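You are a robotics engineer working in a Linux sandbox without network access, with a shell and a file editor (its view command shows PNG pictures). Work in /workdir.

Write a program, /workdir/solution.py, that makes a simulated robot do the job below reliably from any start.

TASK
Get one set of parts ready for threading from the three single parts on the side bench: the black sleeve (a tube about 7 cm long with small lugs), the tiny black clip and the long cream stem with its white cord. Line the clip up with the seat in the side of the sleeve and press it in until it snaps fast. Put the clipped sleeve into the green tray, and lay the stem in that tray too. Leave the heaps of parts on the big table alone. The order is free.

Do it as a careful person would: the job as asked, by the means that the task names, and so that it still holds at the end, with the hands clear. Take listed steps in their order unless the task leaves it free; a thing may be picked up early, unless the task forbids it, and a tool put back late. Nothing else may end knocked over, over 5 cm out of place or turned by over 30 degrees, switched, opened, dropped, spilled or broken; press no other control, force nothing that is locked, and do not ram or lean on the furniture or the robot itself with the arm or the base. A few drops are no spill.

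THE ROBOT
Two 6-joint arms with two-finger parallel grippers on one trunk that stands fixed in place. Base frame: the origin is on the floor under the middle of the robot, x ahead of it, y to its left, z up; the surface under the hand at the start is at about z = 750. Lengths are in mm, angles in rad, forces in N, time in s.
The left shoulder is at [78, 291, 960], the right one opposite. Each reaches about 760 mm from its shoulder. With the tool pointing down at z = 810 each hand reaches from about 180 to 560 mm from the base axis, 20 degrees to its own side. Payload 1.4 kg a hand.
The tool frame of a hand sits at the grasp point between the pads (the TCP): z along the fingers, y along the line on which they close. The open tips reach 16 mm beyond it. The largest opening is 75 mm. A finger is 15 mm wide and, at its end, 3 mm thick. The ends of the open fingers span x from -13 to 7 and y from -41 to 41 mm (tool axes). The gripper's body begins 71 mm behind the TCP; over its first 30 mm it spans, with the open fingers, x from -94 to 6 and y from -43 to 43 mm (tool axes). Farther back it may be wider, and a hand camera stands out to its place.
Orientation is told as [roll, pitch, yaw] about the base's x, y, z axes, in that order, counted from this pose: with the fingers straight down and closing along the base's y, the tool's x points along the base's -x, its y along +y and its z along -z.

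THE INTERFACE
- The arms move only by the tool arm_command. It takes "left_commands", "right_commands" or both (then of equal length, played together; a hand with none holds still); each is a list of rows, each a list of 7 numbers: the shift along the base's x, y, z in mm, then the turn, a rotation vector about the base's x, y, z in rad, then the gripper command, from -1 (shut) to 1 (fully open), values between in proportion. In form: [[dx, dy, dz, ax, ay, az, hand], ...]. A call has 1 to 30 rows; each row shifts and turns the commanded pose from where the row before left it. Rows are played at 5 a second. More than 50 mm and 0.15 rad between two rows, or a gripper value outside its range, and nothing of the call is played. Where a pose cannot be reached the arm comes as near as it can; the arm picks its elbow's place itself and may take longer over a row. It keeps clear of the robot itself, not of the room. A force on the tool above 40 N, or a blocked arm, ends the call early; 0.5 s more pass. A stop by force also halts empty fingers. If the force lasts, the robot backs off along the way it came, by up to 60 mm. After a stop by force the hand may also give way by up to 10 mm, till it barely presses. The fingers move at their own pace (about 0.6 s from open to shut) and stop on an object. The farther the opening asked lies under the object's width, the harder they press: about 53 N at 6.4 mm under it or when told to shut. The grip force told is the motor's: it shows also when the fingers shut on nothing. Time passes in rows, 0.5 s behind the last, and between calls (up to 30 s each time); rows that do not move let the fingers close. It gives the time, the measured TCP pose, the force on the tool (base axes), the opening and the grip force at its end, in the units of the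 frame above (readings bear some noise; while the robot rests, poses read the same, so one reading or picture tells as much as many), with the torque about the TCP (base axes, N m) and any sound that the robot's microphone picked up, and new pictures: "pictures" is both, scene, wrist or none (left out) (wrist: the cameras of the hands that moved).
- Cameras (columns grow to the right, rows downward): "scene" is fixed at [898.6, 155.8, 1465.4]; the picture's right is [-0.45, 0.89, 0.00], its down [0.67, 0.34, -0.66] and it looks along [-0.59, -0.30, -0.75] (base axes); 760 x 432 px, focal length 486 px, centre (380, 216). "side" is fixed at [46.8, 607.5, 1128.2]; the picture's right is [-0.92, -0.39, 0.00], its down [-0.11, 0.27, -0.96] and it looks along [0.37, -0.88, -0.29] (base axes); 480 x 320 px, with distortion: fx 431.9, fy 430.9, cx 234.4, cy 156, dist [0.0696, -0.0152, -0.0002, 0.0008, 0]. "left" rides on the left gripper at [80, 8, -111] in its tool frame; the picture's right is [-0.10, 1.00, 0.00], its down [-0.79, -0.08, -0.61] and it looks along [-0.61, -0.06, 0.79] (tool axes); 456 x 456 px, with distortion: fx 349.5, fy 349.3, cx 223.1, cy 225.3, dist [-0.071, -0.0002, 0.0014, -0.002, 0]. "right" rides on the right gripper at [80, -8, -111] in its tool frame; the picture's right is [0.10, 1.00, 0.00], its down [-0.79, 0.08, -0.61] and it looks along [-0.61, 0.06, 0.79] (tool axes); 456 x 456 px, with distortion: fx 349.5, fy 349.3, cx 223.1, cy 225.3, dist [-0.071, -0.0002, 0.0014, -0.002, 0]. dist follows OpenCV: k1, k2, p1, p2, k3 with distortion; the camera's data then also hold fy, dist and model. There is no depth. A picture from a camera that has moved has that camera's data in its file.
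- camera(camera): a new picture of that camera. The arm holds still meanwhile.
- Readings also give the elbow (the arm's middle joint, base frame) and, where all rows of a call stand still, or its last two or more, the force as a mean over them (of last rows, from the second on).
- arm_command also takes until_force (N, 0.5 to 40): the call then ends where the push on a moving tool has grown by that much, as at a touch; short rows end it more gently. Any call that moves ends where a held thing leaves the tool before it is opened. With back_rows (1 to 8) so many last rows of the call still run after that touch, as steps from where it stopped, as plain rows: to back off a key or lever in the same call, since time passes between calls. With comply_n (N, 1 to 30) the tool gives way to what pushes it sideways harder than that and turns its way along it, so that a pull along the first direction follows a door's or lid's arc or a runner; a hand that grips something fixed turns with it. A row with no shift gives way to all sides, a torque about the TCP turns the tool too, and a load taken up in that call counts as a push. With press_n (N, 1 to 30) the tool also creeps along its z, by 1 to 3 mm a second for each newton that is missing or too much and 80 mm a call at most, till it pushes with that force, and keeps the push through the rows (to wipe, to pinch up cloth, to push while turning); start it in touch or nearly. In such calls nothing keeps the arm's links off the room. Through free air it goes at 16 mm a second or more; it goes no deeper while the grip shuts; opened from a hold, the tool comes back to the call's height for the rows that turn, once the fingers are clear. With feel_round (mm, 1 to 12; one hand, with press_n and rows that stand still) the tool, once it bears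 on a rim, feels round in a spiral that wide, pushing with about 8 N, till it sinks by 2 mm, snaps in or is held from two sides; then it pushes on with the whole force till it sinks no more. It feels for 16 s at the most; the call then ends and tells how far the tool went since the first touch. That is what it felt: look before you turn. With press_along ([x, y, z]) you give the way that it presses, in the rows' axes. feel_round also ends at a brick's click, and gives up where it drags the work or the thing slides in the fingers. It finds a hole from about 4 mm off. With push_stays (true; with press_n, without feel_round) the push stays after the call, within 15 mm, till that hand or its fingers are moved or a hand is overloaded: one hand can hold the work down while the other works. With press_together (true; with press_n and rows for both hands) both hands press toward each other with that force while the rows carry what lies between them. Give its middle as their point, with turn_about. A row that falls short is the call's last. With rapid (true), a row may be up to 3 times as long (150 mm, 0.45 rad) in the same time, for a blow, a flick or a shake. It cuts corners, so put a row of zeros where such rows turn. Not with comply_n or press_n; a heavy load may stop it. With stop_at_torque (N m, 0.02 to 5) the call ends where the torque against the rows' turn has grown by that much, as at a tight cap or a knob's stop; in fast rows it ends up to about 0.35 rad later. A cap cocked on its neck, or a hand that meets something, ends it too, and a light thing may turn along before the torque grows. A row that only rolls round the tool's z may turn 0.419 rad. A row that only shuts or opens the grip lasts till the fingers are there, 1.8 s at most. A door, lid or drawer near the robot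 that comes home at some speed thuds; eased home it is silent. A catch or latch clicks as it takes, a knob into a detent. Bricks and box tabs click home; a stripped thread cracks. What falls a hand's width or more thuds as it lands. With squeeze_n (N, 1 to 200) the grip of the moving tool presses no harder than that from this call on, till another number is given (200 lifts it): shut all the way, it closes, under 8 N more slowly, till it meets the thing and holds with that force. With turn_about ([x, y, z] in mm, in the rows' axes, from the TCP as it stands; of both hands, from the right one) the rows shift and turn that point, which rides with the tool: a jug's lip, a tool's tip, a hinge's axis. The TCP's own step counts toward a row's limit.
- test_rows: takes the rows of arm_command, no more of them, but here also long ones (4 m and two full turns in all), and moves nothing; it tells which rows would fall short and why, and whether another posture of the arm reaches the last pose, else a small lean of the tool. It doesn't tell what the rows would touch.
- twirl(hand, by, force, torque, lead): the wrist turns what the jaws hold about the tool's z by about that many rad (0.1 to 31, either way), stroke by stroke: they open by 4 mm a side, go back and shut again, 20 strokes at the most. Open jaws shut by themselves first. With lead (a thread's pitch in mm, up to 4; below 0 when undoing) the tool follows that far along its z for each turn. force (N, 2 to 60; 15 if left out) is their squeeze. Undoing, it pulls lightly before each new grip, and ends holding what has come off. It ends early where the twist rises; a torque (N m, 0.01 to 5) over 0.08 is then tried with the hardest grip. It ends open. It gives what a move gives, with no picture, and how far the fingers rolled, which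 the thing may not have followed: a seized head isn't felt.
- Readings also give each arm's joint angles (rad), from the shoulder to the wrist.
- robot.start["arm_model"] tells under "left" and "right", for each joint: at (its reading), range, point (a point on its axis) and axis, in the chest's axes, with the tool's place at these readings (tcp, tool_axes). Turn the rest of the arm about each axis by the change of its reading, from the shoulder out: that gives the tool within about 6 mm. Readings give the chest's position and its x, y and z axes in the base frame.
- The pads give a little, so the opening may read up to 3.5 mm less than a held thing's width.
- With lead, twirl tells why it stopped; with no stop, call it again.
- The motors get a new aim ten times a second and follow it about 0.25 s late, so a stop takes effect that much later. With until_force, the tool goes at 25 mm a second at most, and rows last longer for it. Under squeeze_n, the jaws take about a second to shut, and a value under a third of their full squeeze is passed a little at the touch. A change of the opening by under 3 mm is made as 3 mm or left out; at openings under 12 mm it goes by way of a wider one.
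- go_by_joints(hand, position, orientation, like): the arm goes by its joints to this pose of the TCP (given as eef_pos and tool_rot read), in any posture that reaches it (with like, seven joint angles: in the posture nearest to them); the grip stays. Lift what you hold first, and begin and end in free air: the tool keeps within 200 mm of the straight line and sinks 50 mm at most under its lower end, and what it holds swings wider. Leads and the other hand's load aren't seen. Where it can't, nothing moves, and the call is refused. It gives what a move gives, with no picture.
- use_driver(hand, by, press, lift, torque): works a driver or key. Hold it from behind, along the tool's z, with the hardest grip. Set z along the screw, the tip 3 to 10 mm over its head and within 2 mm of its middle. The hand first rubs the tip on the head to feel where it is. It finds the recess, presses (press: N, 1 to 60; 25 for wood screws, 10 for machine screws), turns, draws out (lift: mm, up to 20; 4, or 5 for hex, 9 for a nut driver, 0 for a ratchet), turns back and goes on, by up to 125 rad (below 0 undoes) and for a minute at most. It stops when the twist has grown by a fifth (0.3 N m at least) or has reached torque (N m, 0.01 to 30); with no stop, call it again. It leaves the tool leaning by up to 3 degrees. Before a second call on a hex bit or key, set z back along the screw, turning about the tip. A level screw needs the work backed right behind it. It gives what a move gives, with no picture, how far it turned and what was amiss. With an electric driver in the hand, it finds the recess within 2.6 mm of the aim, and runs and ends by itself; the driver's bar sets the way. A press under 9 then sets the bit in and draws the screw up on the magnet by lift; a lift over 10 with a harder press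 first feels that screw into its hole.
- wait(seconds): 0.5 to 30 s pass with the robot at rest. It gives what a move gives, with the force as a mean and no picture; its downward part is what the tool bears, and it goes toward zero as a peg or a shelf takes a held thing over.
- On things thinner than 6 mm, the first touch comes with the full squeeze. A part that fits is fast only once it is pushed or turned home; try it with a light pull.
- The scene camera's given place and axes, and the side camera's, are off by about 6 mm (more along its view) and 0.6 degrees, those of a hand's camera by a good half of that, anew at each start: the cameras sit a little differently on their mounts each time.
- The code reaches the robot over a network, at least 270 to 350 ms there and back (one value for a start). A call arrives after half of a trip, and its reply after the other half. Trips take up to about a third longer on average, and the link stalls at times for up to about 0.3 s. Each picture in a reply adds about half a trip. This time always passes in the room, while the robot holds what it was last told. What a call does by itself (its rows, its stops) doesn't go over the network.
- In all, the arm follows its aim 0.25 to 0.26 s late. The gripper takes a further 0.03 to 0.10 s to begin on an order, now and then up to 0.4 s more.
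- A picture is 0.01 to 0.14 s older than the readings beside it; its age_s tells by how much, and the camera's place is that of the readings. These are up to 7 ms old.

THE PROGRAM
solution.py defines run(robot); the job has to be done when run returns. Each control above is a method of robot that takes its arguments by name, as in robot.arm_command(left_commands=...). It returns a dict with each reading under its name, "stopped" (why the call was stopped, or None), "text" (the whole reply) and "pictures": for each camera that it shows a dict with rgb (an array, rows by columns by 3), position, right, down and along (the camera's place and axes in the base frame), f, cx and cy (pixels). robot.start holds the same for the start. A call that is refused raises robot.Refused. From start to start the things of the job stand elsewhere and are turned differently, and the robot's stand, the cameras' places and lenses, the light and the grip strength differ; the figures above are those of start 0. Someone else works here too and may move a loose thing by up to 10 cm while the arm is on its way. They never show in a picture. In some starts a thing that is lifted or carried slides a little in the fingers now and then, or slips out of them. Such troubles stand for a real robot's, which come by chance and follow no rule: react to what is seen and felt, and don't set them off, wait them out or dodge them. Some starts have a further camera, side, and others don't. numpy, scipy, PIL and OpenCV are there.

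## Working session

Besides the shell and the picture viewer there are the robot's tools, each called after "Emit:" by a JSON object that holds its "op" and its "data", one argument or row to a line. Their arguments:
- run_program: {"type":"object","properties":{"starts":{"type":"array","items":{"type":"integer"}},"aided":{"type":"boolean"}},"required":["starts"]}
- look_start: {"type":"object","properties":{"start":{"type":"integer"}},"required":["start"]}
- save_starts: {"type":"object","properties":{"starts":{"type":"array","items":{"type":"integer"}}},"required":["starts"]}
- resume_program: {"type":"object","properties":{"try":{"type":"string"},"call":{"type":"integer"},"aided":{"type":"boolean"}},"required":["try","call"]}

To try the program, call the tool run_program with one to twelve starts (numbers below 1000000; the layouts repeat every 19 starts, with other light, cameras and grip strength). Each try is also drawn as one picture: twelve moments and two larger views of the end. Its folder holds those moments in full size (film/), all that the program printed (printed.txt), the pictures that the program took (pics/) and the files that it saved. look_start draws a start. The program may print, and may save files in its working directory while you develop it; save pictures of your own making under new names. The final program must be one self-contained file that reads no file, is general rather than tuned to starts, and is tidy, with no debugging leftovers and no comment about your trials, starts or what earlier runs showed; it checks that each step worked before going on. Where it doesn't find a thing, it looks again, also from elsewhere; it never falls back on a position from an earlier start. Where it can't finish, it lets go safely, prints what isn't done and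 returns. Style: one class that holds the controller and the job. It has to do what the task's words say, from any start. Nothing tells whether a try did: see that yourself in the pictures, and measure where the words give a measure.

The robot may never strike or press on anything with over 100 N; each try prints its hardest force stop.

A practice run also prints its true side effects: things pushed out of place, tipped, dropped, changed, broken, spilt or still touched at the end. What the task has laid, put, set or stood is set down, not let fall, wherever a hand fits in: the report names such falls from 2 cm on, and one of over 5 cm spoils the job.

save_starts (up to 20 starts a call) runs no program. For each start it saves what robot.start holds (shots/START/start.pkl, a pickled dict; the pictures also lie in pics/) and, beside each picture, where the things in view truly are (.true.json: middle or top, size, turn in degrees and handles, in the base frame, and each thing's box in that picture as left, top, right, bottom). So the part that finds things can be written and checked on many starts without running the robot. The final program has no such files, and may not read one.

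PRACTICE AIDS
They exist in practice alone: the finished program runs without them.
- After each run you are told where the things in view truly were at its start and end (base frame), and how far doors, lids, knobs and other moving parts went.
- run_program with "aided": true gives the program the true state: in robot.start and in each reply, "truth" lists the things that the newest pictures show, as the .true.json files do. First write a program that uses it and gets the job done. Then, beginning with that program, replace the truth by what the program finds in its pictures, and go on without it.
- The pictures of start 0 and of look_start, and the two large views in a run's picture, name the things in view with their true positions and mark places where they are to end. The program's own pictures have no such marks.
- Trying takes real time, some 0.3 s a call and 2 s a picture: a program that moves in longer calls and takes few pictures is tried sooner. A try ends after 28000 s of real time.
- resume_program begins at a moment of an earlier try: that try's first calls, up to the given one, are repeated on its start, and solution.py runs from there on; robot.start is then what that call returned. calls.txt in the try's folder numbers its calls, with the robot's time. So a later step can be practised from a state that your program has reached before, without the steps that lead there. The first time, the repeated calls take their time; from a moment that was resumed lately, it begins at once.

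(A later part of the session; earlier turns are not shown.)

```bash
cd /workdir && wc -l src/*.py && cat src/job.py
```

```text
  278 src/ctl.py
   50 src/dev.py
  236 src/geo.py
  580 src/job.py
   11 src/res.py
  383 src/see.py
   15 src/x1.py
   16 src/x10.py
    5 src/x11.py
   22 src/x2.py
   26 src/x3.py
   25 src/x4.py
   15 src/x5.py
    5 src/x6.py
   15 src/x7.py
   17 src/x8.py
   19 src/x9.py
 1718 total

    def log(self, *a, **k):
        pass

    def outlooks(self):
        """Pictures of the bench: first the scene camera's, then the hands' from above."""
        self.for_each_arm(self.park)
        yield self.overview()
        for arm in self.arms:
            self.arm, inward = arm, -np.sign(arm.pivots[0][1])
            for swing in (1.0, 0.5, 0.0):
                tip = np.r_[arm.pivots[0][:2], PARK_HEIGHT] + 340 * heading(inward * swing)
                self.travel(tip, attitude(inward * swing), tolerance=None)
                self.set_gap(FULL_GAP)
                yield self.look()
            self.park()

    def distance(self, pose):
        """How far a thing lies from the nearer shoulder, seen from above."""
        return min(np.linalg.norm(pose[:2] - arm.pivots[0][:2]) for arm in self.arms)

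    def search(self, name, find):
        """The first pose that find gives within reach, but for sightings that proved wrong before."""
        for number, view in enumerate(self.outlooks()):
            self.view = view
            poses = [pose for pose in find(view) if self.distance(pose) < RANGES[name] and pose[0] > TRUNK_FRONT]
            for pose in poses[:2]:
                self.sightings[name] = Sighting(name, number, *np.round(pose[:2] / 20))
                if self.sightings[name] not in self.mistakes:
                    self.log("search", name, number, pose)
                    return pose
            if name in tray_contents(view) and self.sightings.get(name) not in self.mistakes:
                self.stowed.add(name)
                raise Setback(f"the {name} already lies in the tray")
        self.mistakes.clear()
        raise Setback(f"the {name} is nowhere to be seen")

    @contextlib.contextmanager
    def verifying(self, name):
        """Go after the last sighting of a thing; it counts as a mistake unless that works out."""
        self.mistakes.add(self.sightings[name])
        yield
        self.mistakes.remove(self.sightings[name])

    def search_part(self, name):
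        return self.search(name, lambda view: find_black_parts(view)[name])

    def recognise(self, view, name, expected, trust=0.1):
        """The pose of the sleeve or the clip in a hand's picture; trust favours the expected way round."""
        def merit(fit):
            return fit[1] * (1 + trust * np.cos(fit[0][5] - expected[5]) - 0.2 * abs(fit[0][3]))

        guesses = sorted(find_black_parts(view)[name], key=lambda pose: np.linalg.norm(pose[:2] - expected[:2]))
        for guess in guesses[:3] + [expected]:
            pose, share = max(fit_any_way(view, name, guess), key=merit)
            self.log("recognise", name, pose=pose, score=share / FIT_TO_KNOW[name], view=view)
            if share > FIT_TO_KNOW[name] and np.linalg.norm(pose[:2] - expected[:2]) < 150:
                return pose
        raise Setback(f"the {name} is not where it seemed to be")

    def track(self, view, name, pose):
        """Fit a thing anew that was seen close by a moment ago."""
        near, wide = (fit_part(view, name, pose, reach) for reach in (8, 16))
        pose, share = wide if wide[1] > 1.1 * near[1] else near
        self.log("track", name, pose=pose, score=share / FIT_TO_FOLLOW[name], view=view)
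        if share < FIT_TO_FOLLOW[name]:
            raise Setback(f"the {name} has gone from its place")
        return pose

    def hover(self, place, axes):
        """With open fingers, get a picture of a place from above; the hand is measured on the way."""
        above = np.r_[place[:2], CRUISE] + 8 * axes[:, 0]
        for _ in range(12):
            if not self.reaches(above, axes, 20):
                above -= 10 * heading(self.bearing(above))
        self.travel(above, axes)
        self.set_gap(FULL_GAP)
        if self.arm.measured_at is None or np.linalg.norm(above - self.arm.measured_at) > 160:
            self.measure_hand()
        return self.look()

    def locate(self, name, guess):
        """Go and look where the sleeve or the clip is thought to lie; gives its pose as the hand sees it."""
        axes = self.grip_for(guess)[1]
        if axes is None or name == "clip":
            axes = attitude(self.bearing(guess[:3]))
        with self.verifying(name):
            return self.recognise(self.hover(guess, axes), name, guess, trust=0)

    # ------------------------------------------------------------ choosing poses

    def strain(self, tip, axes):
        """A cost for how far the arm has to stretch and twist to take a pose."""
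        twist = abs(wrap(np.arctan2(-axes[1, 0], -axes[0, 0]) - self.bearing(tip)))
        stretched = np.linalg.norm(tip + axes @ (WRIST - TIP) - self.arm.pivots[1])
        return max(stretched, 300) + 4 * max(stretched - 470, 0) + 30 * twist + 2000 * max(twist - 1.8, 0)

    def grip_for(self, pose):
        """The cost and the axes of the arm's best upright pose along the sleeve or the clip."""
        tip, options = pose[:3], []
        for axes in (attitude(pose[5]), attitude(pose[5] + np.pi)):
            if self.reaches(tip, axes) and self.reaches(tip + 35 * UP, axes):
                clear = clears_trunk(tip, axes, 6 + self.arm.caution) and clears_tray(tip, axes, self.tray)
                options.append((self.strain(tip, axes) + CRAMPED * (not clear), axes))
        return min(options, key=lambda option: option[0], default=(np.inf, None))

    def plan_carry(self, pose, grips, rests, tray=None):
        """The arm's best way to take a thing to one of the rests.

        The hand has to stay off the walls of the tray, if its pose is given.
        """
        def feasible(options):
            rated = [(cost, self.strain(*in_hand(at, grip)), grip, at) for cost, grip, at in options]
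            for cost, strain, grip, at in sorted(rated, key=lambda option: option[0] + option[1]):
                tip, axes = in_hand(at, grip)
                if (strain < CRAMPED and clears_trunk(tip, axes, 12 + self.arm.caution)
                        and (tray is None or clears_tray(tip, axes, tray))
                        and self.reaches(tip + 55 * UP, axes) and self.reaches(tip, axes)):
                    yield cost + strain, grip, at

        plans = []
        for cost, grip, _ in itertools.islice(feasible((cost, grip, pose) for cost, grip in grips), 40):
            plans += itertools.islice(feasible((cost + more, grip, rest) for more, rest in rests), 1)
        return Plan(*min(plans, key=lambda plan: plan[0], default=(np.inf, None, None)))

    def choose_arm(self, cost):
        """Take the arm for which the cost is least, and park the other."""
        costs = self.for_each_arm(cost)
        best = int(np.argmin(costs))
        if np.isinf(costs[best]):
            self.set_caution(-5)
            raise Setback("neither arm can reach")
        self.arm = self.arms[1 - best]
        self.park()
        self.arm = self.arms[best]

    def set_caution(self, caution):
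        for arm in self.arms:
            arm.caution = caution

    def along(self, pose):
        """Upright axes along a thing, turned as little as possible from the present ones."""
        yaw = yaw_and_lean(self.pose()[1])[0]
        return attitude(yaw + wrap(pose[5] - yaw, np.pi))

    # ------------------------------------------------------------ taking and setting down

    def holds(self):
        return self.arm.grip == -1 and self.reading("finger_gap") > 1.8

    def clasp(self, name, least, most):
        """Shut the fingers and check that they hold something of the right width."""
        self.arm.taken_at = self.pose()
        self.set_gap(0)
        self.log("clasp", name, self.reading("finger_gap"), self.arm.taken_at[0])
        if not least < self.reading("finger_gap") < most:
            raise Setback(f"the fingers missed the {name}")

    def take_from_table(self, name, least, most):
        """Feel for the table and clasp what lies there; gives by how much the hand reads too high."""
        self.touch_down(TABLE)
        self.clasp(name, least, most)
        return self.arm.taken_at[0][2] - TABLE

    def set_down(self, tip, axes, gap):
        """Lower what the hand holds till it rests, let go and lift the hand clear."""
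        self.move(tip + 14 * UP, axes, step=8, tolerance=5)
        if not self.holds():
            raise Setback("the fingers have lost their load")
        self.touch_down(tip[2])
        self.release(tip, axes, gap)

    def release(self, tip, axes, gap):
        self.set_gap(gap)
        self.rise(25)
        self.move(np.r_[tip[:2], CRUISE - 20], axes)

    def let_go(self):
        """After a setback: put back what the hand holds, or else just open it, and lift it clear."""
        def put_back():
            tip, axes = self.arm.taken_at
            self.travel(tip + 14 * UP, axes, max(tip[2] + 25, min(self.pose()[0][2], CRUISE)))
            self.set_down(tip, axes, 30)

        def put_down():
            self.touch_down(min(self.pose()[0][2], TABLE + 30))

        def withdraw():
            self.set_gap(max(self.reading("finger_gap"), 30))
            self.move(self.pose()[0] + 45 * UP)

        for step in (put_back, put_down, withdraw):
            if step is withdraw or self.holds():
                with contextlib.suppress(Setback, self.robot.Refused):
                    step()

    # ------------------------------------------------------------ tray and stem

    def check_tray(self):
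        if not tray_is_at(self.overview(), self.tray):
            raise Setback("the tray has been moved")

    def carry_tray(self, goals):
        """Take the tray by its wall to the best of the goals. Once filled it is slid, so that nothing jumps."""
        self.choose_arm(lambda: self.plan_carry(self.tray, TRAY_GRIPS, goals).cost)
        _, grip, goal = self.plan_carry(self.tray, TRAY_GRIPS, goals)
        view = self.hover(*in_hand(self.tray, grip))
        self.check_tray()
        seen = refit_tray(view, self.tray)
        if seen is None:
            raise Setback("the hand does not see the tray's wall")
        self.log("tray", grip, seen - self.tray, goal - self.tray)
        seen[2] = TABLE
        tip, axes = in_hand(seen, grip)
        self.set_gap(45)
        self.move(tip + 35 * UP, axes, step=12, tolerance=4)
        self.move(tip, axes, step=10, tolerance=4)
        self.clasp("tray", 1.8, 9)
        if self.tray_home is None:
            self.tray_home = self.tray
        end, end_axes = in_hand(seen + goal - self.tray, grip)
        if self.stowed:
            self.move(end + 3 * UP, end_axes, step=10, tolerance=6)
            self.release(end, end_axes, 45)
        else:
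            self.move(tip + 22 * UP, axes, step=6, tolerance=5)
            self.move(end + 22 * UP, end_axes, step=10)
            self.set_down(end, end_axes, 45)

    def places_aside(self, stem):
        """Places with their costs where the tray frees the stem and can take it, with bare wood on the way."""
        floor = np.array(list(itertools.product(range(-175, 176, 5), range(-105, 106, 5), [0])), float)
        taken, places = clutter(self.view) - UNSEEN, []
        for shift in itertools.product(range(-180, 181, 20), repeat=2):
            goal = self.tray + np.r_[shift, 0, 0, 0, 0]
            if box_distance(stretch(stem, 0, STEM_LENGTH), goal, TRAY_HALF).min() > 30:
                points = np.vstack(placed([floor], goal) + placed([floor], (self.tray + goal) / 2))
                points = points[box_distance(points, self.tray, TRAY_HALF) > 12]
                places.append((3 * np.hypot(*shift) + 2.5 * (sample(self.view, taken, points) + UNSEEN).sum()
                               + 8 * max(self.distance(goal) - 520, 0), goal))
        return [(cost + self.stem_cost(stem, goal) / 4, goal)
                for cost, goal in sorted(places, key=lambda place: place[0])[:6]]

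    def plan_stem(self, stem, tray):
        return self.plan_carry(stem, STEM_GRIPS, stem_rests(tray), tray)

    def stem_cost(self, stem, tray):
        return min(self.for_each_arm(lambda: self.plan_stem(stem, tray).cost))

    def stow_stem(self):
        """Lay the stem in the tray; if the tray stands on it or too far off, that is moved first."""
        stem = self.search("stem", find_stems)
        if (box_distance(stretch(stem, -20, STEM_LENGTH), self.tray, TRAY_HALF).min() < 12
                or self.distance(self.tray) > EASY_REACH or np.isinf(self.stem_cost(stem, self.tray))):
            return self.carry_tray(self.places_aside(stem))
        self.choose_arm(lambda: self.plan_stem(stem, self.tray).cost)
        axes = attitude(stem[5] + self.plan_stem(stem, self.tray).grip[4])
        with self.verifying("stem"):
            stems = find_stems(self.hover(max(stretch(stem, 15, 200), key=lambda point: point @ axes[:, 0]), axes))
            self.log("stem", *stems)
            if not stems:
                raise Setback("the stem is not where it seemed to be")
        stem = stems[0] if np.cos(stems[0][5] - stem[5]) > 0 else end_for_end(stems[0])
        _, grip, rest = self.plan_stem(stem, self.tray)
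        if grip is None:
            raise OutOfReach("the stem is out of reach")
        self.log("stem plan", grip, rest)
        self.straddle_stem(stem, grip)
        too_high = self.take_from_table("stem", 3.5, 13)
        self.lay_stem(stem, raised(rest, too_high), grip)

    def straddle_stem(self, stem, grip):
        """Bring the open fingers down to both sides of the shaft, as the hand sees it from close by."""
        tip, axes = in_hand(stem, grip)
        self.set_gap(34)
        self.travel(tip + 30 * UP, axes, CRUISE - 20)
        for seen in map(stem_pose, cream_stretches(self.look())):
            aside, askew = local(tip, seen)[1], wrap(seen[5] - stem[5], np.pi)
            if abs(aside) < 25 and abs(askew) < 0.25:
                break
        else:
            raise Setback("the stem has gone from its place")
        tip, axes = tip - aside * axes_of(seen)[:, 1], turn(askew * UP) @ axes
        self.move(tip + 17 * UP, axes, step=8, tolerance=5)

    def lay_stem(self, stem, rest, grip):
        """Lift the stem till the cord hangs free, and bring it down head first: the cord trails into the tray."""
        x, y, _ = local(rest[:3], self.tray)
        entry = in_tray(self.tray, -x, y - np.copysign(75, y), CORD_FREE - TABLE, 0, rest[5] - self.tray[5])
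        ahead = np.r_[12 * heading(rest[5]), 0, 0, 0]
        low = raised(rest + ahead, 55)
        self.rise(25)
        for height in (60, 190):
            self.move(*self.leaned(raised(stem, height), grip), step=20)
        for tries_left in (2, 1, 0):
            self.move(*self.leaned(entry, grip), step=20)
            self.check_tray()
            self.move(*self.leaned(0.4 * entry + 0.6 * low, grip), step=15)
            self.move(*in_hand(low, grip), step=12, tolerance=8)
            place = self.place_by_walls(rest, grip)
            self.move(*in_hand(raised(place + ahead, 20), grip), step=10)
            if not (tries_left and cord_hangs_out(self.overview(), self.tray)):
                break
            self.log("cord out")
            self.move(*in_hand(low, grip), step=12)
        self.stem_in_tray = local(stretch(rest, -10, STEM_LENGTH + 10), self.tray)
        self.set_down(*in_hand(place, grip), 26)
        self.confirm_stowed("stem")

    def place_by_walls(self, rest, grip):
        """With a thing held over its rest, set that right by where the hand sees the tray's walls."""
        seen = refit_tray(self.look(), self.tray)
        self.log("walls", None if seen is None else carried(rest, self.tray, seen) - rest)
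        places = [] if seen is None else np.linspace(carried(rest, self.tray, seen), rest, 4)
        return next((place for place in places if self.reaches(*in_hand(raised(place, 20), grip), 5)), rest)

    def confirm_stowed(self, name):
        """Check with the hand's camera that the thing just set down lies in the tray."""
        self.set_gap(50)
        self.stowed |= {name} & tray_contents(self.look())
        self.log("stowed", name, name in self.stowed)

    def return_tray(self):
        self.carry_tray([(40 * short, self.tray_home - (short, 0, 0, 0, 0, 0)) for short in (0, 15)])

    # ------------------------------------------------------------ clip and sleeve

    def come_over(self, name, pose, travel_height=CRUISE):
        """Bring the fingertips over the sleeve or the clip and along it; gives its pose from there.

        Fingers that hold something keep a little to the side, so that they do not hide it.
        """
        for _ in range(3):
            axes = self.grip_for(pose)[1]
            if axes is None:
                raise OutOfReach(f"the {name} is out of reach")
            above = pose[:3] + 32 * UP - 8 * axes[:, 0]
            aside = (22 if self.holds() else 0) * axes[:, 1]
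            tips = sorted((above + aside, above - aside), key=lambda tip: -box_distance(tip, self.tray, TRAY_HALF))
            self.travel(next((tip for tip in tips if self.reaches(tip, axes, 5)), above), axes, travel_height)
            expected, pose = pose, self.recognise(self.look(), name, pose)
            if np.linalg.norm(pose[:2] - expected[:2]) < 20 and abs(wrap(pose[5] - expected[5], np.pi)) < 0.3:
                return pose
        raise Setback(f"the {name} does not stay in its place")

    def pick_clip(self, clip):
        """Grip the clip a little above its foot; gives how far that stands out of the fingers."""
        clip = self.come_over("clip", clip)
        self.set_gap(20)
        self.move(clip[:3] + 9 * UP, self.along(clip), step=6)
        view = self.look()
        clip = self.track(view, "clip", clip)
        upright = self.along(clip)
        self.stroke(clip[:3] + 5 * UP - self.pose()[0], upright)
        self.arm.lead = self.lead()
        self.touch_down(TABLE)
        table = self.pose()[0][2]
        self.log("table", table)
        clip[:3] = on_plane(view, project(view, clip[:3]), table + CLIP_HEIGHT / 2)[0]
        shift = (CLIP_FOOT + 0.5) * UP
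        for _ in range(10):
            self.stroke(shift, upright)
            clip = self.track(self.look(), "clip", clip)
            tip, axes = self.pose()
            error = tip - np.r_[clip[:2], table + CLIP_FOOT]
            self.log("pick", error @ axes * (1, 1, -1), np.degrees(turn_between(axes, self.along(clip))))
            if (abs(error @ axes) < (1.8, 2.5, 0.6)).all():
                break
            shift = -0.7 * error
        else:
            raise Setback("the fingers would not settle at the clip")
        self.hold(0.7 * self.lead() + 0.3 * self.arm.rising)
        self.clasp("clip", 5, 8.5)
        foot = max(self.pose()[0][2] - table, 0)
        self.rise(25)
        return foot

    def clip_in_hand(self, foot):
        """The place of the held clip's foot in the tool's axes, seen in the slit between the fingers."""
        view, (tip, axes), gap = self.look(), self.pose(), self.reading("finger_gap")
        far, near = dark_stretch(view, tip + (foot - CLIP_HEIGHT) * axes[:, 2], axes[:, 0], 14)
        self.log("in hand", far, near, foot, gap)
        if not (5 < gap < 8.5 and 7 < near - far < 16):
            raise Setback("the clip is not rightly in the fingers")
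        return np.array([far + 5.2, 0, foot])

    def line_up(self, sleeve, foot, tolerance):
        """Set the clip's foot, at this place in the tool's axes, onto the seat; gives the sleeve's pose."""
        def error_now():
            tip, axes = self.pose()
            return tip + axes @ foot - sleeve[:3] - axes_of(sleeve) @ SEAT

        shift, height, touching, pushes = 9 * UP - error_now(), 5.5, False, []
        for count in range(16):
            self.stroke(shift, self.along(sleeve))
            pushes.append(self.reading("force")[2])
            if pushes[-1] > np.median(pushes[:3]) + 7:
                break
            view, (tip, axes) = self.look(), self.pose()
            view.hidden.append((CLIP[0] + foot - (0, 0, CLIP_HEIGHT / 2)) @ axes.T + tip)
            sleeve = self.track(view, "sleeve", sleeve)
            error = error_now()
            if touching:
                ray = tip - view.eye
                error = error - ray * (error[2] - 0.4) / ray[2]
            aligned = (abs(error @ axes)[:2] < tolerance).all()
            self.log("seat", touching, error @ turn(sleeve[5] * UP), error_now()[2], np.degrees(turn_between(axes, self.along(sleeve))), self.reading("force")[2], np.sign(-axes[:,0]@heading(sleeve[5])))
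            if touching and aligned:
                return sleeve
            if touching:
                shift = -0.6 * error * (1, 1, 0)
                continue
            self.arm.lead = self.lead()
            shift = (height * UP - error) * (0.7 if count else 1)
            if aligned and abs(error[2] - height) < 2.5:
                shift[2], touching = -1.5 - error[2], True
        raise Setback("the hand would not line up with the seat")

    def press(self):
        """Press straight down, harder and harder, till a snap is heard; then ease off."""
        start, tip, heard = self.arm.aim, self.pose()[0], len(self.sounds)
        for force in range(6, 28, 3):
            jacobian = self.kinematics(self.reading("joint angles")[JOINTS])[2]
            lead = jacobian @ (jacobian.T @ np.r_[-force * UP, 0, 0, 0] / STIFFNESS)
            self.play(self.line(self.arm.aim, led(start, lead), 4))
            way = self.pose()[0] - tip
            self.log("push", force, way, self.reading("force"))
            if len(self.sounds) > heard or np.linalg.norm(way[:2]) > 3 or way[2] < -7:
                break
        self.play(self.line(self.arm.aim, start, 6))
        self.rise(25)

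    def clip_is_fast(self):
        """Whether the last thing heard of the clip was that it snapped in, not that it popped out."""
        return re.findall("snap|pop", " ".join(self.sounds))[-1:] == ["snap"]

    def snap_clip(self):
        """Lay the clip on the seat and press it in. A sleeve that lies cramped or rolled over is moved first."""
        try:
            clip = self.search_part("clip")
        except Setback:
            return self.regain_clip()
        sleeve = self.search_part("sleeve")
        with self.verifying("clip"):
            self.choose_arm(lambda: max(min(self.grip_for(sleeve)[0], 3 * CRAMPED), self.grip_for(clip)[0]))
        if np.isfinite(self.grip_for(sleeve)[0]):
            sleeve = self.locate("sleeve", sleeve)
        clip = self.locate("clip", clip)
        if self.grip_for(sleeve)[0] > CRAMPED or abs(sleeve[3]) > LUG_ROLL / 2:
            return self.carry_sleeve(sleeve, self.places_on_table(clip, -sleeve[3] / 2))
        foot = self.pick_clip(clip)
        self.clip_in_hand(foot)
        sleeve = self.come_over("sleeve", sleeve, TABLE + 35)
        sleeve = self.line_up(sleeve, self.clip_in_hand(foot), (1.0, 1.0))
        self.hold((self.arm.lead + self.arm.rising) / 2)
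        self.clip_was_seated = True
        self.set_gap(25)
        self.rise(12)
        self.log("after", "open")
        self.press_clip(sleeve)

    def press_clip(self, sleeve):
        """Press on the clip that lies on the seat, with the tips of both fingers."""
        self.set_gap(PRESS_GAP)
        for _ in range(2):
            sleeve = self.line_up(sleeve, np.array([0, 0, CLIP_HEIGHT]), (1.5, 1.0))
            self.press()
            self.log("after", "press")
            if self.clip_is_fast():
                return
        raise Setback("the clip did not snap")

    def regain_clip(self):
        """A clip that is not to be seen lies on the seat from before, or else close against the sleeve."""
        sleeve = self.search_part("sleeve")
        if not self.clip_was_seated:
            return self.carry_sleeve(sleeve, self.places_on_table(sleeve))
        self.choose_arm(lambda: self.grip_for(sleeve)[0])
        sleeve = self.come_over("sleeve", self.locate("sleeve", sleeve))
        self.clip_was_seated = False
        self.press_clip(sleeve)

    def places_on_table(self, near, roll=0):
        """Poses for the sleeve on bare wood between the arms, with costs: near a given pose, but not upon it."""
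        around, places = box(range(-60, 61, 10), range(-60, 61, 10), (-SLEEVE_RADIUS,)), []
        for spot in box(range(300, 421, 40), range(-200, 201, 40), (TABLE + SLEEVE_RADIUS,)):
            way, bare = np.linalg.norm(spot[:2] - near[:2]), sample(self.view, self.view.wood, spot + around).mean()
            if way > 85 and box_distance(spot, self.tray, TRAY_HALF) > 100:
                cost = 2000 + 3 * way + abs(spot[1]) + 6000 * (1 - bare)
                places += [(cost, np.r_[spot, roll, 0, yaw]) for yaw in np.arange(4) * np.pi / 2]
        return places

    def stow_sleeve(self):
        """Put the sleeve on a free spot of the tray's floor, or else nearer to it for the other arm."""
        sleeve, rests = self.search_part("sleeve"), []
        free = ~grown(~self.view.green | thin_and_white(self.view), 2)
        around = box(range(-40, 41, 5), range(-20, 21, 5), (-SLEEVE_RADIUS,))
        for cost, rest in sleeve_rests(self.tray):
            points = placed([around], rest)[0]
            if self.stem_in_tray is not None:
                stem = placed([self.stem_in_tray], self.tray)[0]
                cost += 40 * max(25 - box_distance(stem, rest, (36, 20)).min(), 0)
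            rests.append((cost + 6000 * (1 - sample(self.view, free, points).mean()), rest))
        self.carry_sleeve(sleeve, rests + self.places_on_table(self.tray))
        self.confirm_stowed("sleeve")

    def carry_sleeve(self, sleeve, rests):
        """Take the sleeve by its thick end and set it down at the best of the rests."""
        self.choose_arm(lambda: self.plan_carry(sleeve, SLEEVE_GRIPS, rests, self.tray).cost)
        sleeve = self.locate("sleeve", sleeve)
        _, grip, rest = self.plan_carry(sleeve, SLEEVE_GRIPS, rests, self.tray)
        if grip is None:
            raise OutOfReach("the sleeve is out of reach")
        self.log("sleeve plan", grip, rest)
        tip, axes = in_hand(sleeve, grip)
        self.set_gap(40)
        self.travel(tip + 35 * UP, axes)
        seen = self.recognise(self.look(), "sleeve", sleeve)
        if np.linalg.norm(seen[:2] - sleeve[:2]) > 25 or abs(wrap(seen[5] - sleeve[5])) > 0.3:
            raise Setback("the sleeve has gone from its place")
        tip, axes = in_hand(seen * (1, 1, 1, 0, 0, 1), grip)
        self.move(tip + 18 * UP, axes, step=8, tolerance=3)
        self.move(tip + 4 * UP, axes, step=5)
        rest = raised(rest, self.take_from_table("sleeve", 11, 24))
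        self.rise(25)
        tip, axes = in_hand(rest, grip)
        self.travel(tip + 55 * UP, axes, tip[2] + 60)
        self.check_tray()
        place = self.place_by_walls(rest, grip) if box_distance(rest[:3], self.tray, TRAY_HALF) < 0 else rest
        self.move(*in_hand(raised(place, 55), grip), step=12)
        self.set_down(*in_hand(place, grip), 32)

    # ------------------------------------------------------------ the job

    def find_tray(self):
        """Find the tray anew. As it stands on the table, it also tells how high the scene camera truly is."""
        tray = self.search("tray", find_trays)
        if self.sightings["tray"].outlook == 0:
            self.scene_drop += tray[2] - TABLE
        tray[2] = TABLE
        if self.tray is not None:
            tray[5] = self.tray[5] + wrap(tray[5] - self.tray[5], np.pi)
        if self.tray_home is not None and np.linalg.norm(tray[:2] - self.tray_home[:2]) < 28:
            self.tray_home = None
        self.tray = tray

    def left_to_do(self):
        """The steps that are not done, in their order, each with what is lacking.

        A tray that was set aside goes back once it holds the stem, or last of all if its place is far off.
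        """
        steps = [(self.stow_stem, "stem" in self.stowed, "the stem is not in the tray"),
                 (self.snap_clip, self.clip_is_fast(), "the clip is not fast in the sleeve"),
                 (self.stow_sleeve, "sleeve" in self.stowed, "the sleeve is not in the tray")]
        if self.tray_home is not None:
            place = len(steps) if self.distance(self.tray_home) > EASY_REACH else 1
            steps.insert(place, (self.return_tray, False, "the tray is not back in its place"))
        return {step: lack for step, done, lack in steps if not done}

    def work(self):
        """Take the steps one by one, each from a fresh look at the bench, and tell what is left undone."""
        tries = collections.Counter()
        for _ in range(MOST_ROUNDS):
            try:
                self.find_tray()
                self.log("left", *self.left_to_do().values())
                steps = [step for step in self.left_to_do()
                         if tries[step] < MOST_TRIES and (step != self.stow_sleeve or self.clip_is_fast())]
                if not steps:
                    break
                tries[steps[0]] += 1
                steps[0]()
                self.set_caution(0)
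            except (Setback, self.robot.Refused) as setback:
                print(f"Setback: {setback}.")
                if isinstance(setback, OutOfReach):
                    self.arm.caution += 15
                self.let_go()
        lacks = self.left_to_do().values()
        print(f"Not done: {'; '.join(lacks)}." if lacks else "Done.")
```

```bash
cd /workdir && cat src/ctl.py && cat build.py && cat ed.py
```

```text
# ---------------------------------------------------------------- the robot and its job

Plan = collections.namedtuple("Plan", "cost grip rest")
Sighting = collections.namedtuple("Sighting", "name outlook x y")


class Setback(Exception):
    """A step did not work out; the job lets go, looks again and tries anew."""


class OutOfReach(Setback):
    """The arm fell short; its next plan leaves more reach to spare."""


class Job:
    """Drives the two arms, one at a time, through the job.

    Places are those of the point between the fingertips; axes are the tool's true axes.
    """

    def __init__(self, robot):
        self.robot = robot
        self.state = robot.start
        self.sounds = []
        self.arms = [self.describe_arm(name, robot.start["arm_model"][name]) for name in HANDS]
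        for arm in self.arms:
            self.arm = arm
            arm.aim = self.read_pose()
        self.view = None
        self.scene_drop = 0.0
        self.sightings = {}
        self.mistakes = set()
        self.tray = None
        self.tray_home = None
        self.stowed = set()
        self.stem_in_tray = None
        self.clip_was_seated = False

    # ------------------------------------------------------------ readings and kinematics

    def describe_arm(self, name, model):
        chest = np.array(self.state["chest position"], float)
        chest_axes = np.array(self.state["chest axes"], float)
        hinges = np.array(model["axis"], float)[JOINTS] @ chest_axes
        pivots = np.array(model["point"])[JOINTS] @ chest_axes + chest
        u, _, vt = np.linalg.svd((np.array(model["tool_axes"], float) @ chest_axes).T)
        return SimpleNamespace(
            name=name, zero=np.array(model["at"])[JOINTS], limits=np.array(model["range"])[JOINTS],
            pivots=pivots, hinges=hinges / np.linalg.norm(hinges, axis=1)[:, None],
            tcp=np.array(model["tcp"]) @ chest_axes + chest, tool=u @ vt,
            parking=np.array([pivots[0, 0] + 150, pivots[0, 1], PARK_HEIGHT]),
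            grip=1.0, caution=0.0, lead=np.zeros(6), rising=np.zeros(6),
            tilt=np.zeros(3), fingers=np.zeros(3), mount=None, measured_at=None, taken_at=None)

    def for_each_arm(self, reckon):
        """What reckon gives for each arm in turn; the present arm stays the one at work."""
        present, results = self.arm, []
        for arm in self.arms:
            self.arm = arm
            results.append(reckon())
        self.arm = present
        return results

    def reading(self, name):
        return np.array(self.state[f"{self.arm.name}_{name}"], float)

    def read_pose(self):
        return self.reading("eef_pos"), axes_of(np.r_[0, 0, 0, self.reading("tool_rot")]) @ FINGERS_DOWN

    def bearing(self, point):
        x, y, _ = point - self.arm.pivots[0]
        return np.arctan2(y, x)

    def tilt_at(self, point):
        """The turn from the tool's axes as read to its true axes; it goes round with the shoulder."""
        return turn(turn(self.bearing(point) * UP) @ self.arm.tilt)

    def pose(self):
        tcp, axes = self.read_pose()
        axes = self.tilt_at(tcp) @ axes
        return tcp + axes @ (TIP + self.arm.fingers), axes

    def as_read(self, tip, axes):
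        tcp = tip - axes @ (TIP + self.arm.fingers)
        return tcp, self.tilt_at(tcp).T @ axes

    def kinematics(self, angles):
        """The TCP, the tool's axes and the Jacobian at these joint angles."""
        arm, rotation, shift, joints = self.arm, np.eye(3), np.zeros(3), []
        for pivot, hinge, own in zip(arm.pivots, arm.hinges, turn(arm.hinges * (angles - arm.zero)[:, None])):
            joints.append((rotation @ pivot + shift, rotation @ hinge))
            shift = shift + rotation @ (pivot - own @ pivot)
            rotation = rotation @ own
        tcp = rotation @ arm.tcp + shift
        pivots, hinges = np.transpose(joints, (1, 0, 2))
        return tcp, rotation @ arm.tool, np.c_[np.cross(hinges, tcp - pivots), hinges].T

    def reaches(self, tip, axes, spare=10):
        """Whether the arm can take this pose, with some reach and joint travel to spare and clear of the other."""
        arm = self.arm
        if any(np.linalg.norm(tip[:2] - other.parking[:2]) < 175 for other in self.arms if other is not arm):
            return False
        tcp, axes = self.as_read(tip + (spare + arm.caution) * heading(self.bearing(tip)), axes)
        swing, roll = self.bearing(tcp), wrap(yaw_and_lean(axes)[0] - self.bearing(tcp))
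        angles = np.r_[swing * arm.hinges[0, 2], 0.6, 1.5, 1.0, np.pi / 2, roll * arm.hinges[5, 2]]
        for _ in range(25):
            at, now, jacobian = self.kinematics(angles)
            step = np.linalg.lstsq(jacobian, np.r_[tcp - at, turn_between(now, axes)], rcond=1e-7)[0]
            if abs(step).max() < 1e-3:
                return bool((angles > arm.limits[:, 0] + 0.05).all() and (angles < arm.limits[:, 1] - 0.05).all())
            angles += step * min(1, 0.4 / abs(step).max())
        return False

    def leaned(self, pose, grip):
        """The hand's pose for holding a thing in the air: leaned outward about it, or lower, as reach demands."""
        tip, axes = in_hand(pose, grip)
        for drop, angle in itertools.product((0, 40, 80, 120), np.arange(0, 1.25, 0.1)):
            lean = turn(angle * heading(self.bearing(tip) - np.pi / 2))
            hand = pose[:3] + lean @ (tip - pose[:3]) - drop * UP, lean @ axes
            if hand[0][2] > min(tip[2], CRUISE) - 1 and self.reaches(*hand, 25):
                return hand
        raise OutOfReach("the arm cannot lift so high")

    # ------------------------------------------------------------ motion

    def play(self, path, **options):
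        """Lead the commanded pose through the (TCP, axes) of path, one row for each."""
        arm, rows = self.arm, []
        for tcp, axes in path:
            shift, spin = np.round(tcp - arm.aim[0], 1), np.round(turn_between(arm.aim[1], axes), 3)
            arm.aim = arm.aim[0] + shift, turn(spin) @ arm.aim[1]
            rows.append(np.r_[shift, spin, arm.grip].tolist())
        for first in range(0, len(rows), 30):
            self.state = self.robot.arm_command(**{f"{arm.name}_commands": rows[first:first + 30]}, **options)
            self.sounds += re.findall(r"heard: (.*)", self.state["text"])
            if self.state["stopped"] or ("out of reach" in self.state["text"] and np.array(rows)[:, :6].any()):
                arm.aim = self.read_pose()
                if self.state["stopped"]:
                    raise Setback(self.state["stopped"])
                raise OutOfReach(f"the {arm.name} arm fell short")

    def lead(self):
        """How far the command is ahead of the tool: a shift and a turn."""
        (tcp, axes), aim = self.read_pose(), self.arm.aim
        return np.r_[aim[0] - tcp, turn_between(axes, aim[1])]

    def aim_for(self, tip, axes, lead):
        return led(self.as_read(tip, axes), lead)

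    def line(self, start, end, step):
        """Even rows from one commanded pose to another, turning the way that the wrist can."""
        ends = []
        for tcp, axes in (start, end):
            yaw, lean = yaw_and_lean(axes)
            ends.append(np.r_[tcp, self.bearing(tcp) + wrap(yaw - self.bearing(tcp)), lean])
        change = ends[1] - ends[0]
        count = int(max(np.linalg.norm(change[:3]) / step, (abs(change[3]) + np.linalg.norm(change[4:])) / 0.12)) + 1
        return [(p[:3], attitude(p[3], p[4:])) for p in np.linspace(*ends, count + 1)[1:]]

    def move(self, tip, axes=None, step=25, free=True, tolerance=None):
        """Go straight to a pose; with a tolerance, correct till the fingertips are that near."""
        axes = self.pose()[1] if axes is None else axes
        for _ in range(4):
            self.play(self.line(self.arm.aim, self.aim_for(tip, axes, self.arm.lead), step))
            if free:
                self.arm.lead = self.lead()
            if tolerance is None or np.linalg.norm(self.pose()[0] - tip) < tolerance:
                break

    def travel(self, tip, axes, height=CRUISE, tolerance=6):
        """Go to a pose by way of a safe height."""
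        here = self.pose()[0]
        height = max(height, min(here[2], tip[2]))
        if here[2] < height - 8:
            self.move(np.r_[here[:2], height])
        if tip[2] < height - 8:
            self.move(np.r_[tip[:2], height], axes, step=35)
        self.move(tip, axes, step=35, tolerance=tolerance)

    def hold(self, lead):
        """Bring the command to this lead over the tool, which friction keeps where it is."""
        self.play(self.line(self.arm.aim, led(self.read_pose(), lead), 12))

    def rise(self, height):
        """Lift straight off: all joints are first brought to the verge of moving."""
        tcp, axes = led(self.read_pose(), self.arm.rising)
        self.play(self.line(self.arm.aim, (tcp, axes), 25) + self.line((tcp, axes), (tcp + height * UP, axes), 8))
        self.arm.lead = self.arm.rising = self.lead()

    def stroke(self, shift, axes):
        """Rise and come straight down again, to end shifted by this much and turned to these axes.

        Small moves stick in the joints; strokes that all run alike end where they are aimed.
        """
        end = self.arm.aim[0] + shift
        askew = turn_between(self.pose()[1], axes)
        turned = turn(askew * (abs(askew) > (0.015, 0.015, 0.03))) @ self.arm.aim[1]
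        self.rise(15)
        aside = (end + 25 * UP + 8 * heading(self.bearing(end) + np.pi / 2), turned)
        self.play(self.line(self.arm.aim, aside, 25) + [aside]
                  + [(end + height * UP, turned) for height in (25, 25, 19, 14, 10, 7, 4.5, 2.5, 1, 0)])

    def touch_down(self, floor):
        """Lower the hand till it, or what it holds, meets a floor at about this fingertip height."""
        tip, axes = self.pose()
        for depth in range(6, 40, 6):
            self.move(np.r_[tip[:2], floor - depth], axes, step=4, free=False)
            if self.pose()[0][2] > floor - depth + 4:
                return self.hold(self.arm.lead)
        raise Setback("the hand felt no floor")

    def set_gap(self, gap):
        grip = round(min(2 * gap / FULL_GAP - 1, 1), 3)
        if grip != self.arm.grip:
            self.arm.grip = grip
            self.play([self.arm.aim] * 4)

    def park(self):
        """Put the arm beside the work, where it hides nothing."""
        if np.linalg.norm(self.pose()[0] - self.arm.parking) > 40:
            self.travel(self.arm.parking, attitude(0), tolerance=None)

    # ------------------------------------------------------------ looking

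    def hand_parts(self):
        (tip, axes), gap = self.pose(), self.reading("finger_gap")
        return [(part - TIP) @ axes.T + tip for part in fingertips(gap) + finger_roots(gap)]

    def look(self):
        """A picture from the hand's camera, placed rigidly on the hand and with the fingers marked as hiding."""
        arm, (tcp, axes) = self.arm, self.read_pose()
        view = make_view(self.robot.camera(camera=arm.name)["pictures"][arm.name])
        arm.mount = arm.mount or ((view.eye - tcp) @ axes, axes.T @ view.axes)
        axes = self.tilt_at(tcp) @ axes
        view.eye, view.axes, view.hidden = tcp + axes @ arm.mount[0], axes @ arm.mount[1], self.hand_parts()
        return view

    def arm_parts(self):
        (tip, axes), elbow = self.pose(), self.reading("elbow")
        wrist, motor, body, camera = (np.array([WRIST, MOTOR, BODY, CAMERA]) - TIP) @ axes.T + tip
        return self.hand_parts() + [rod(self.arm.pivots[1], elbow, 60), rod(elbow, wrist, 60),
                                    rod(wrist, motor, 65), rod(wrist, body, 70), rod(body, camera, 30)]

    def overview(self):
        """A picture from the scene camera, with both arms marked as hiding."""
        view = make_view(self.robot.camera(camera="scene")["pictures"]["scene"])
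        view.eye -= self.scene_drop * UP
        view.hidden = [part for parts in self.for_each_arm(self.arm_parts) for part in parts]
        return view

    def fit_fingers(self, view):
        """How far the fingertips are off their supposed place in the picture just taken, and how sure that is."""
        (tip, axes), shape = self.pose(), fingertips(self.reading("finger_gap"))
        bare = SimpleNamespace(**{**vars(view), "hidden": []})
        return fit_outline(bare, view.warm, lambda offset: [(part - TIP + offset) @ axes.T + tip for part in shape],
                           np.zeros(3), (3, 3, 3), 16, keep=near_tips)

    def measure_hand(self):
        """Over bare wood, with open fingers: find the hand's true tilt and its fingertips in the picture."""
        (tip, axes), views, fits = self.pose(), [], []
        roomy = heading(0) if tip[0] < TRUNK_FRONT + 120 else -heading(self.bearing(tip))
        for way in (None, axes[:, 1], axes[:, 0]):
            if way is not None:
                self.move(tip + way * np.copysign(40, way @ roomy), axes)
            views.append(self.look())
            fits.append(self.fit_fingers(views[-1]))
        tilts = [tilt for pair in itertools.combinations(views, 2) if (tilt := fit_tilt(*pair)) is not None]
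        offset, share = max(fits, key=lambda fit: fit[1])
        if tilts:
            self.arm.tilt = self.arm.tilt + turn(-self.bearing(tip) * UP) @ np.mean(tilts, 0)
        if share > 0.7:
            self.arm.fingers = self.arm.fingers + offset
        if tilts and share > 0.7:
            self.arm.measured_at = tip
        self.log("hand", np.degrees(tilts), np.degrees(self.arm.tilt), offset, share if share > 0.7 else 0.0)
        self.move(tip, axes)
import sys,os,re
parts=['geo','see','ctl','job']
s=''.join(open(f'src/{p}.py').read() for p in parts)
if sys.argv[1:]==['final']:
    s=s.replace('\n    def log(self, *a, **k):\n        pass\n','')
    s=re.sub(r'^ *self\.log\(.*\)\n','',s,flags=re.M)
    s+='\n\ndef run(robot):\n    Job(robot).work()\n'
    assert 'log(' not in s.replace('np.log(','')
else:
    for a in sys.argv[1:]: s+='\n\n'+open(f'src/{a}.py').read()
open('solution.py','w').write(s)
compile(s,'solution.py','exec'); print(len(s.splitlines()),'lines')
class F:
    def __init__(s,n): s.p=f'/workdir/src/{n}.py'; s.t=open(s.p).read()
    def rep(s,a,b):
        assert s.t.count(a)==1,(s.t.count(a),a); s.t=s.t.replace(a,b); return s
    def between(s,a,b,new):
        i=s.t.index(a); k=s.t.index(b,i+1) if b else len(s.t); s.t=s.t[:i]+new+s.t[k:]; return s
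    def save(s): open(s.p,'w').write(s.t)
```

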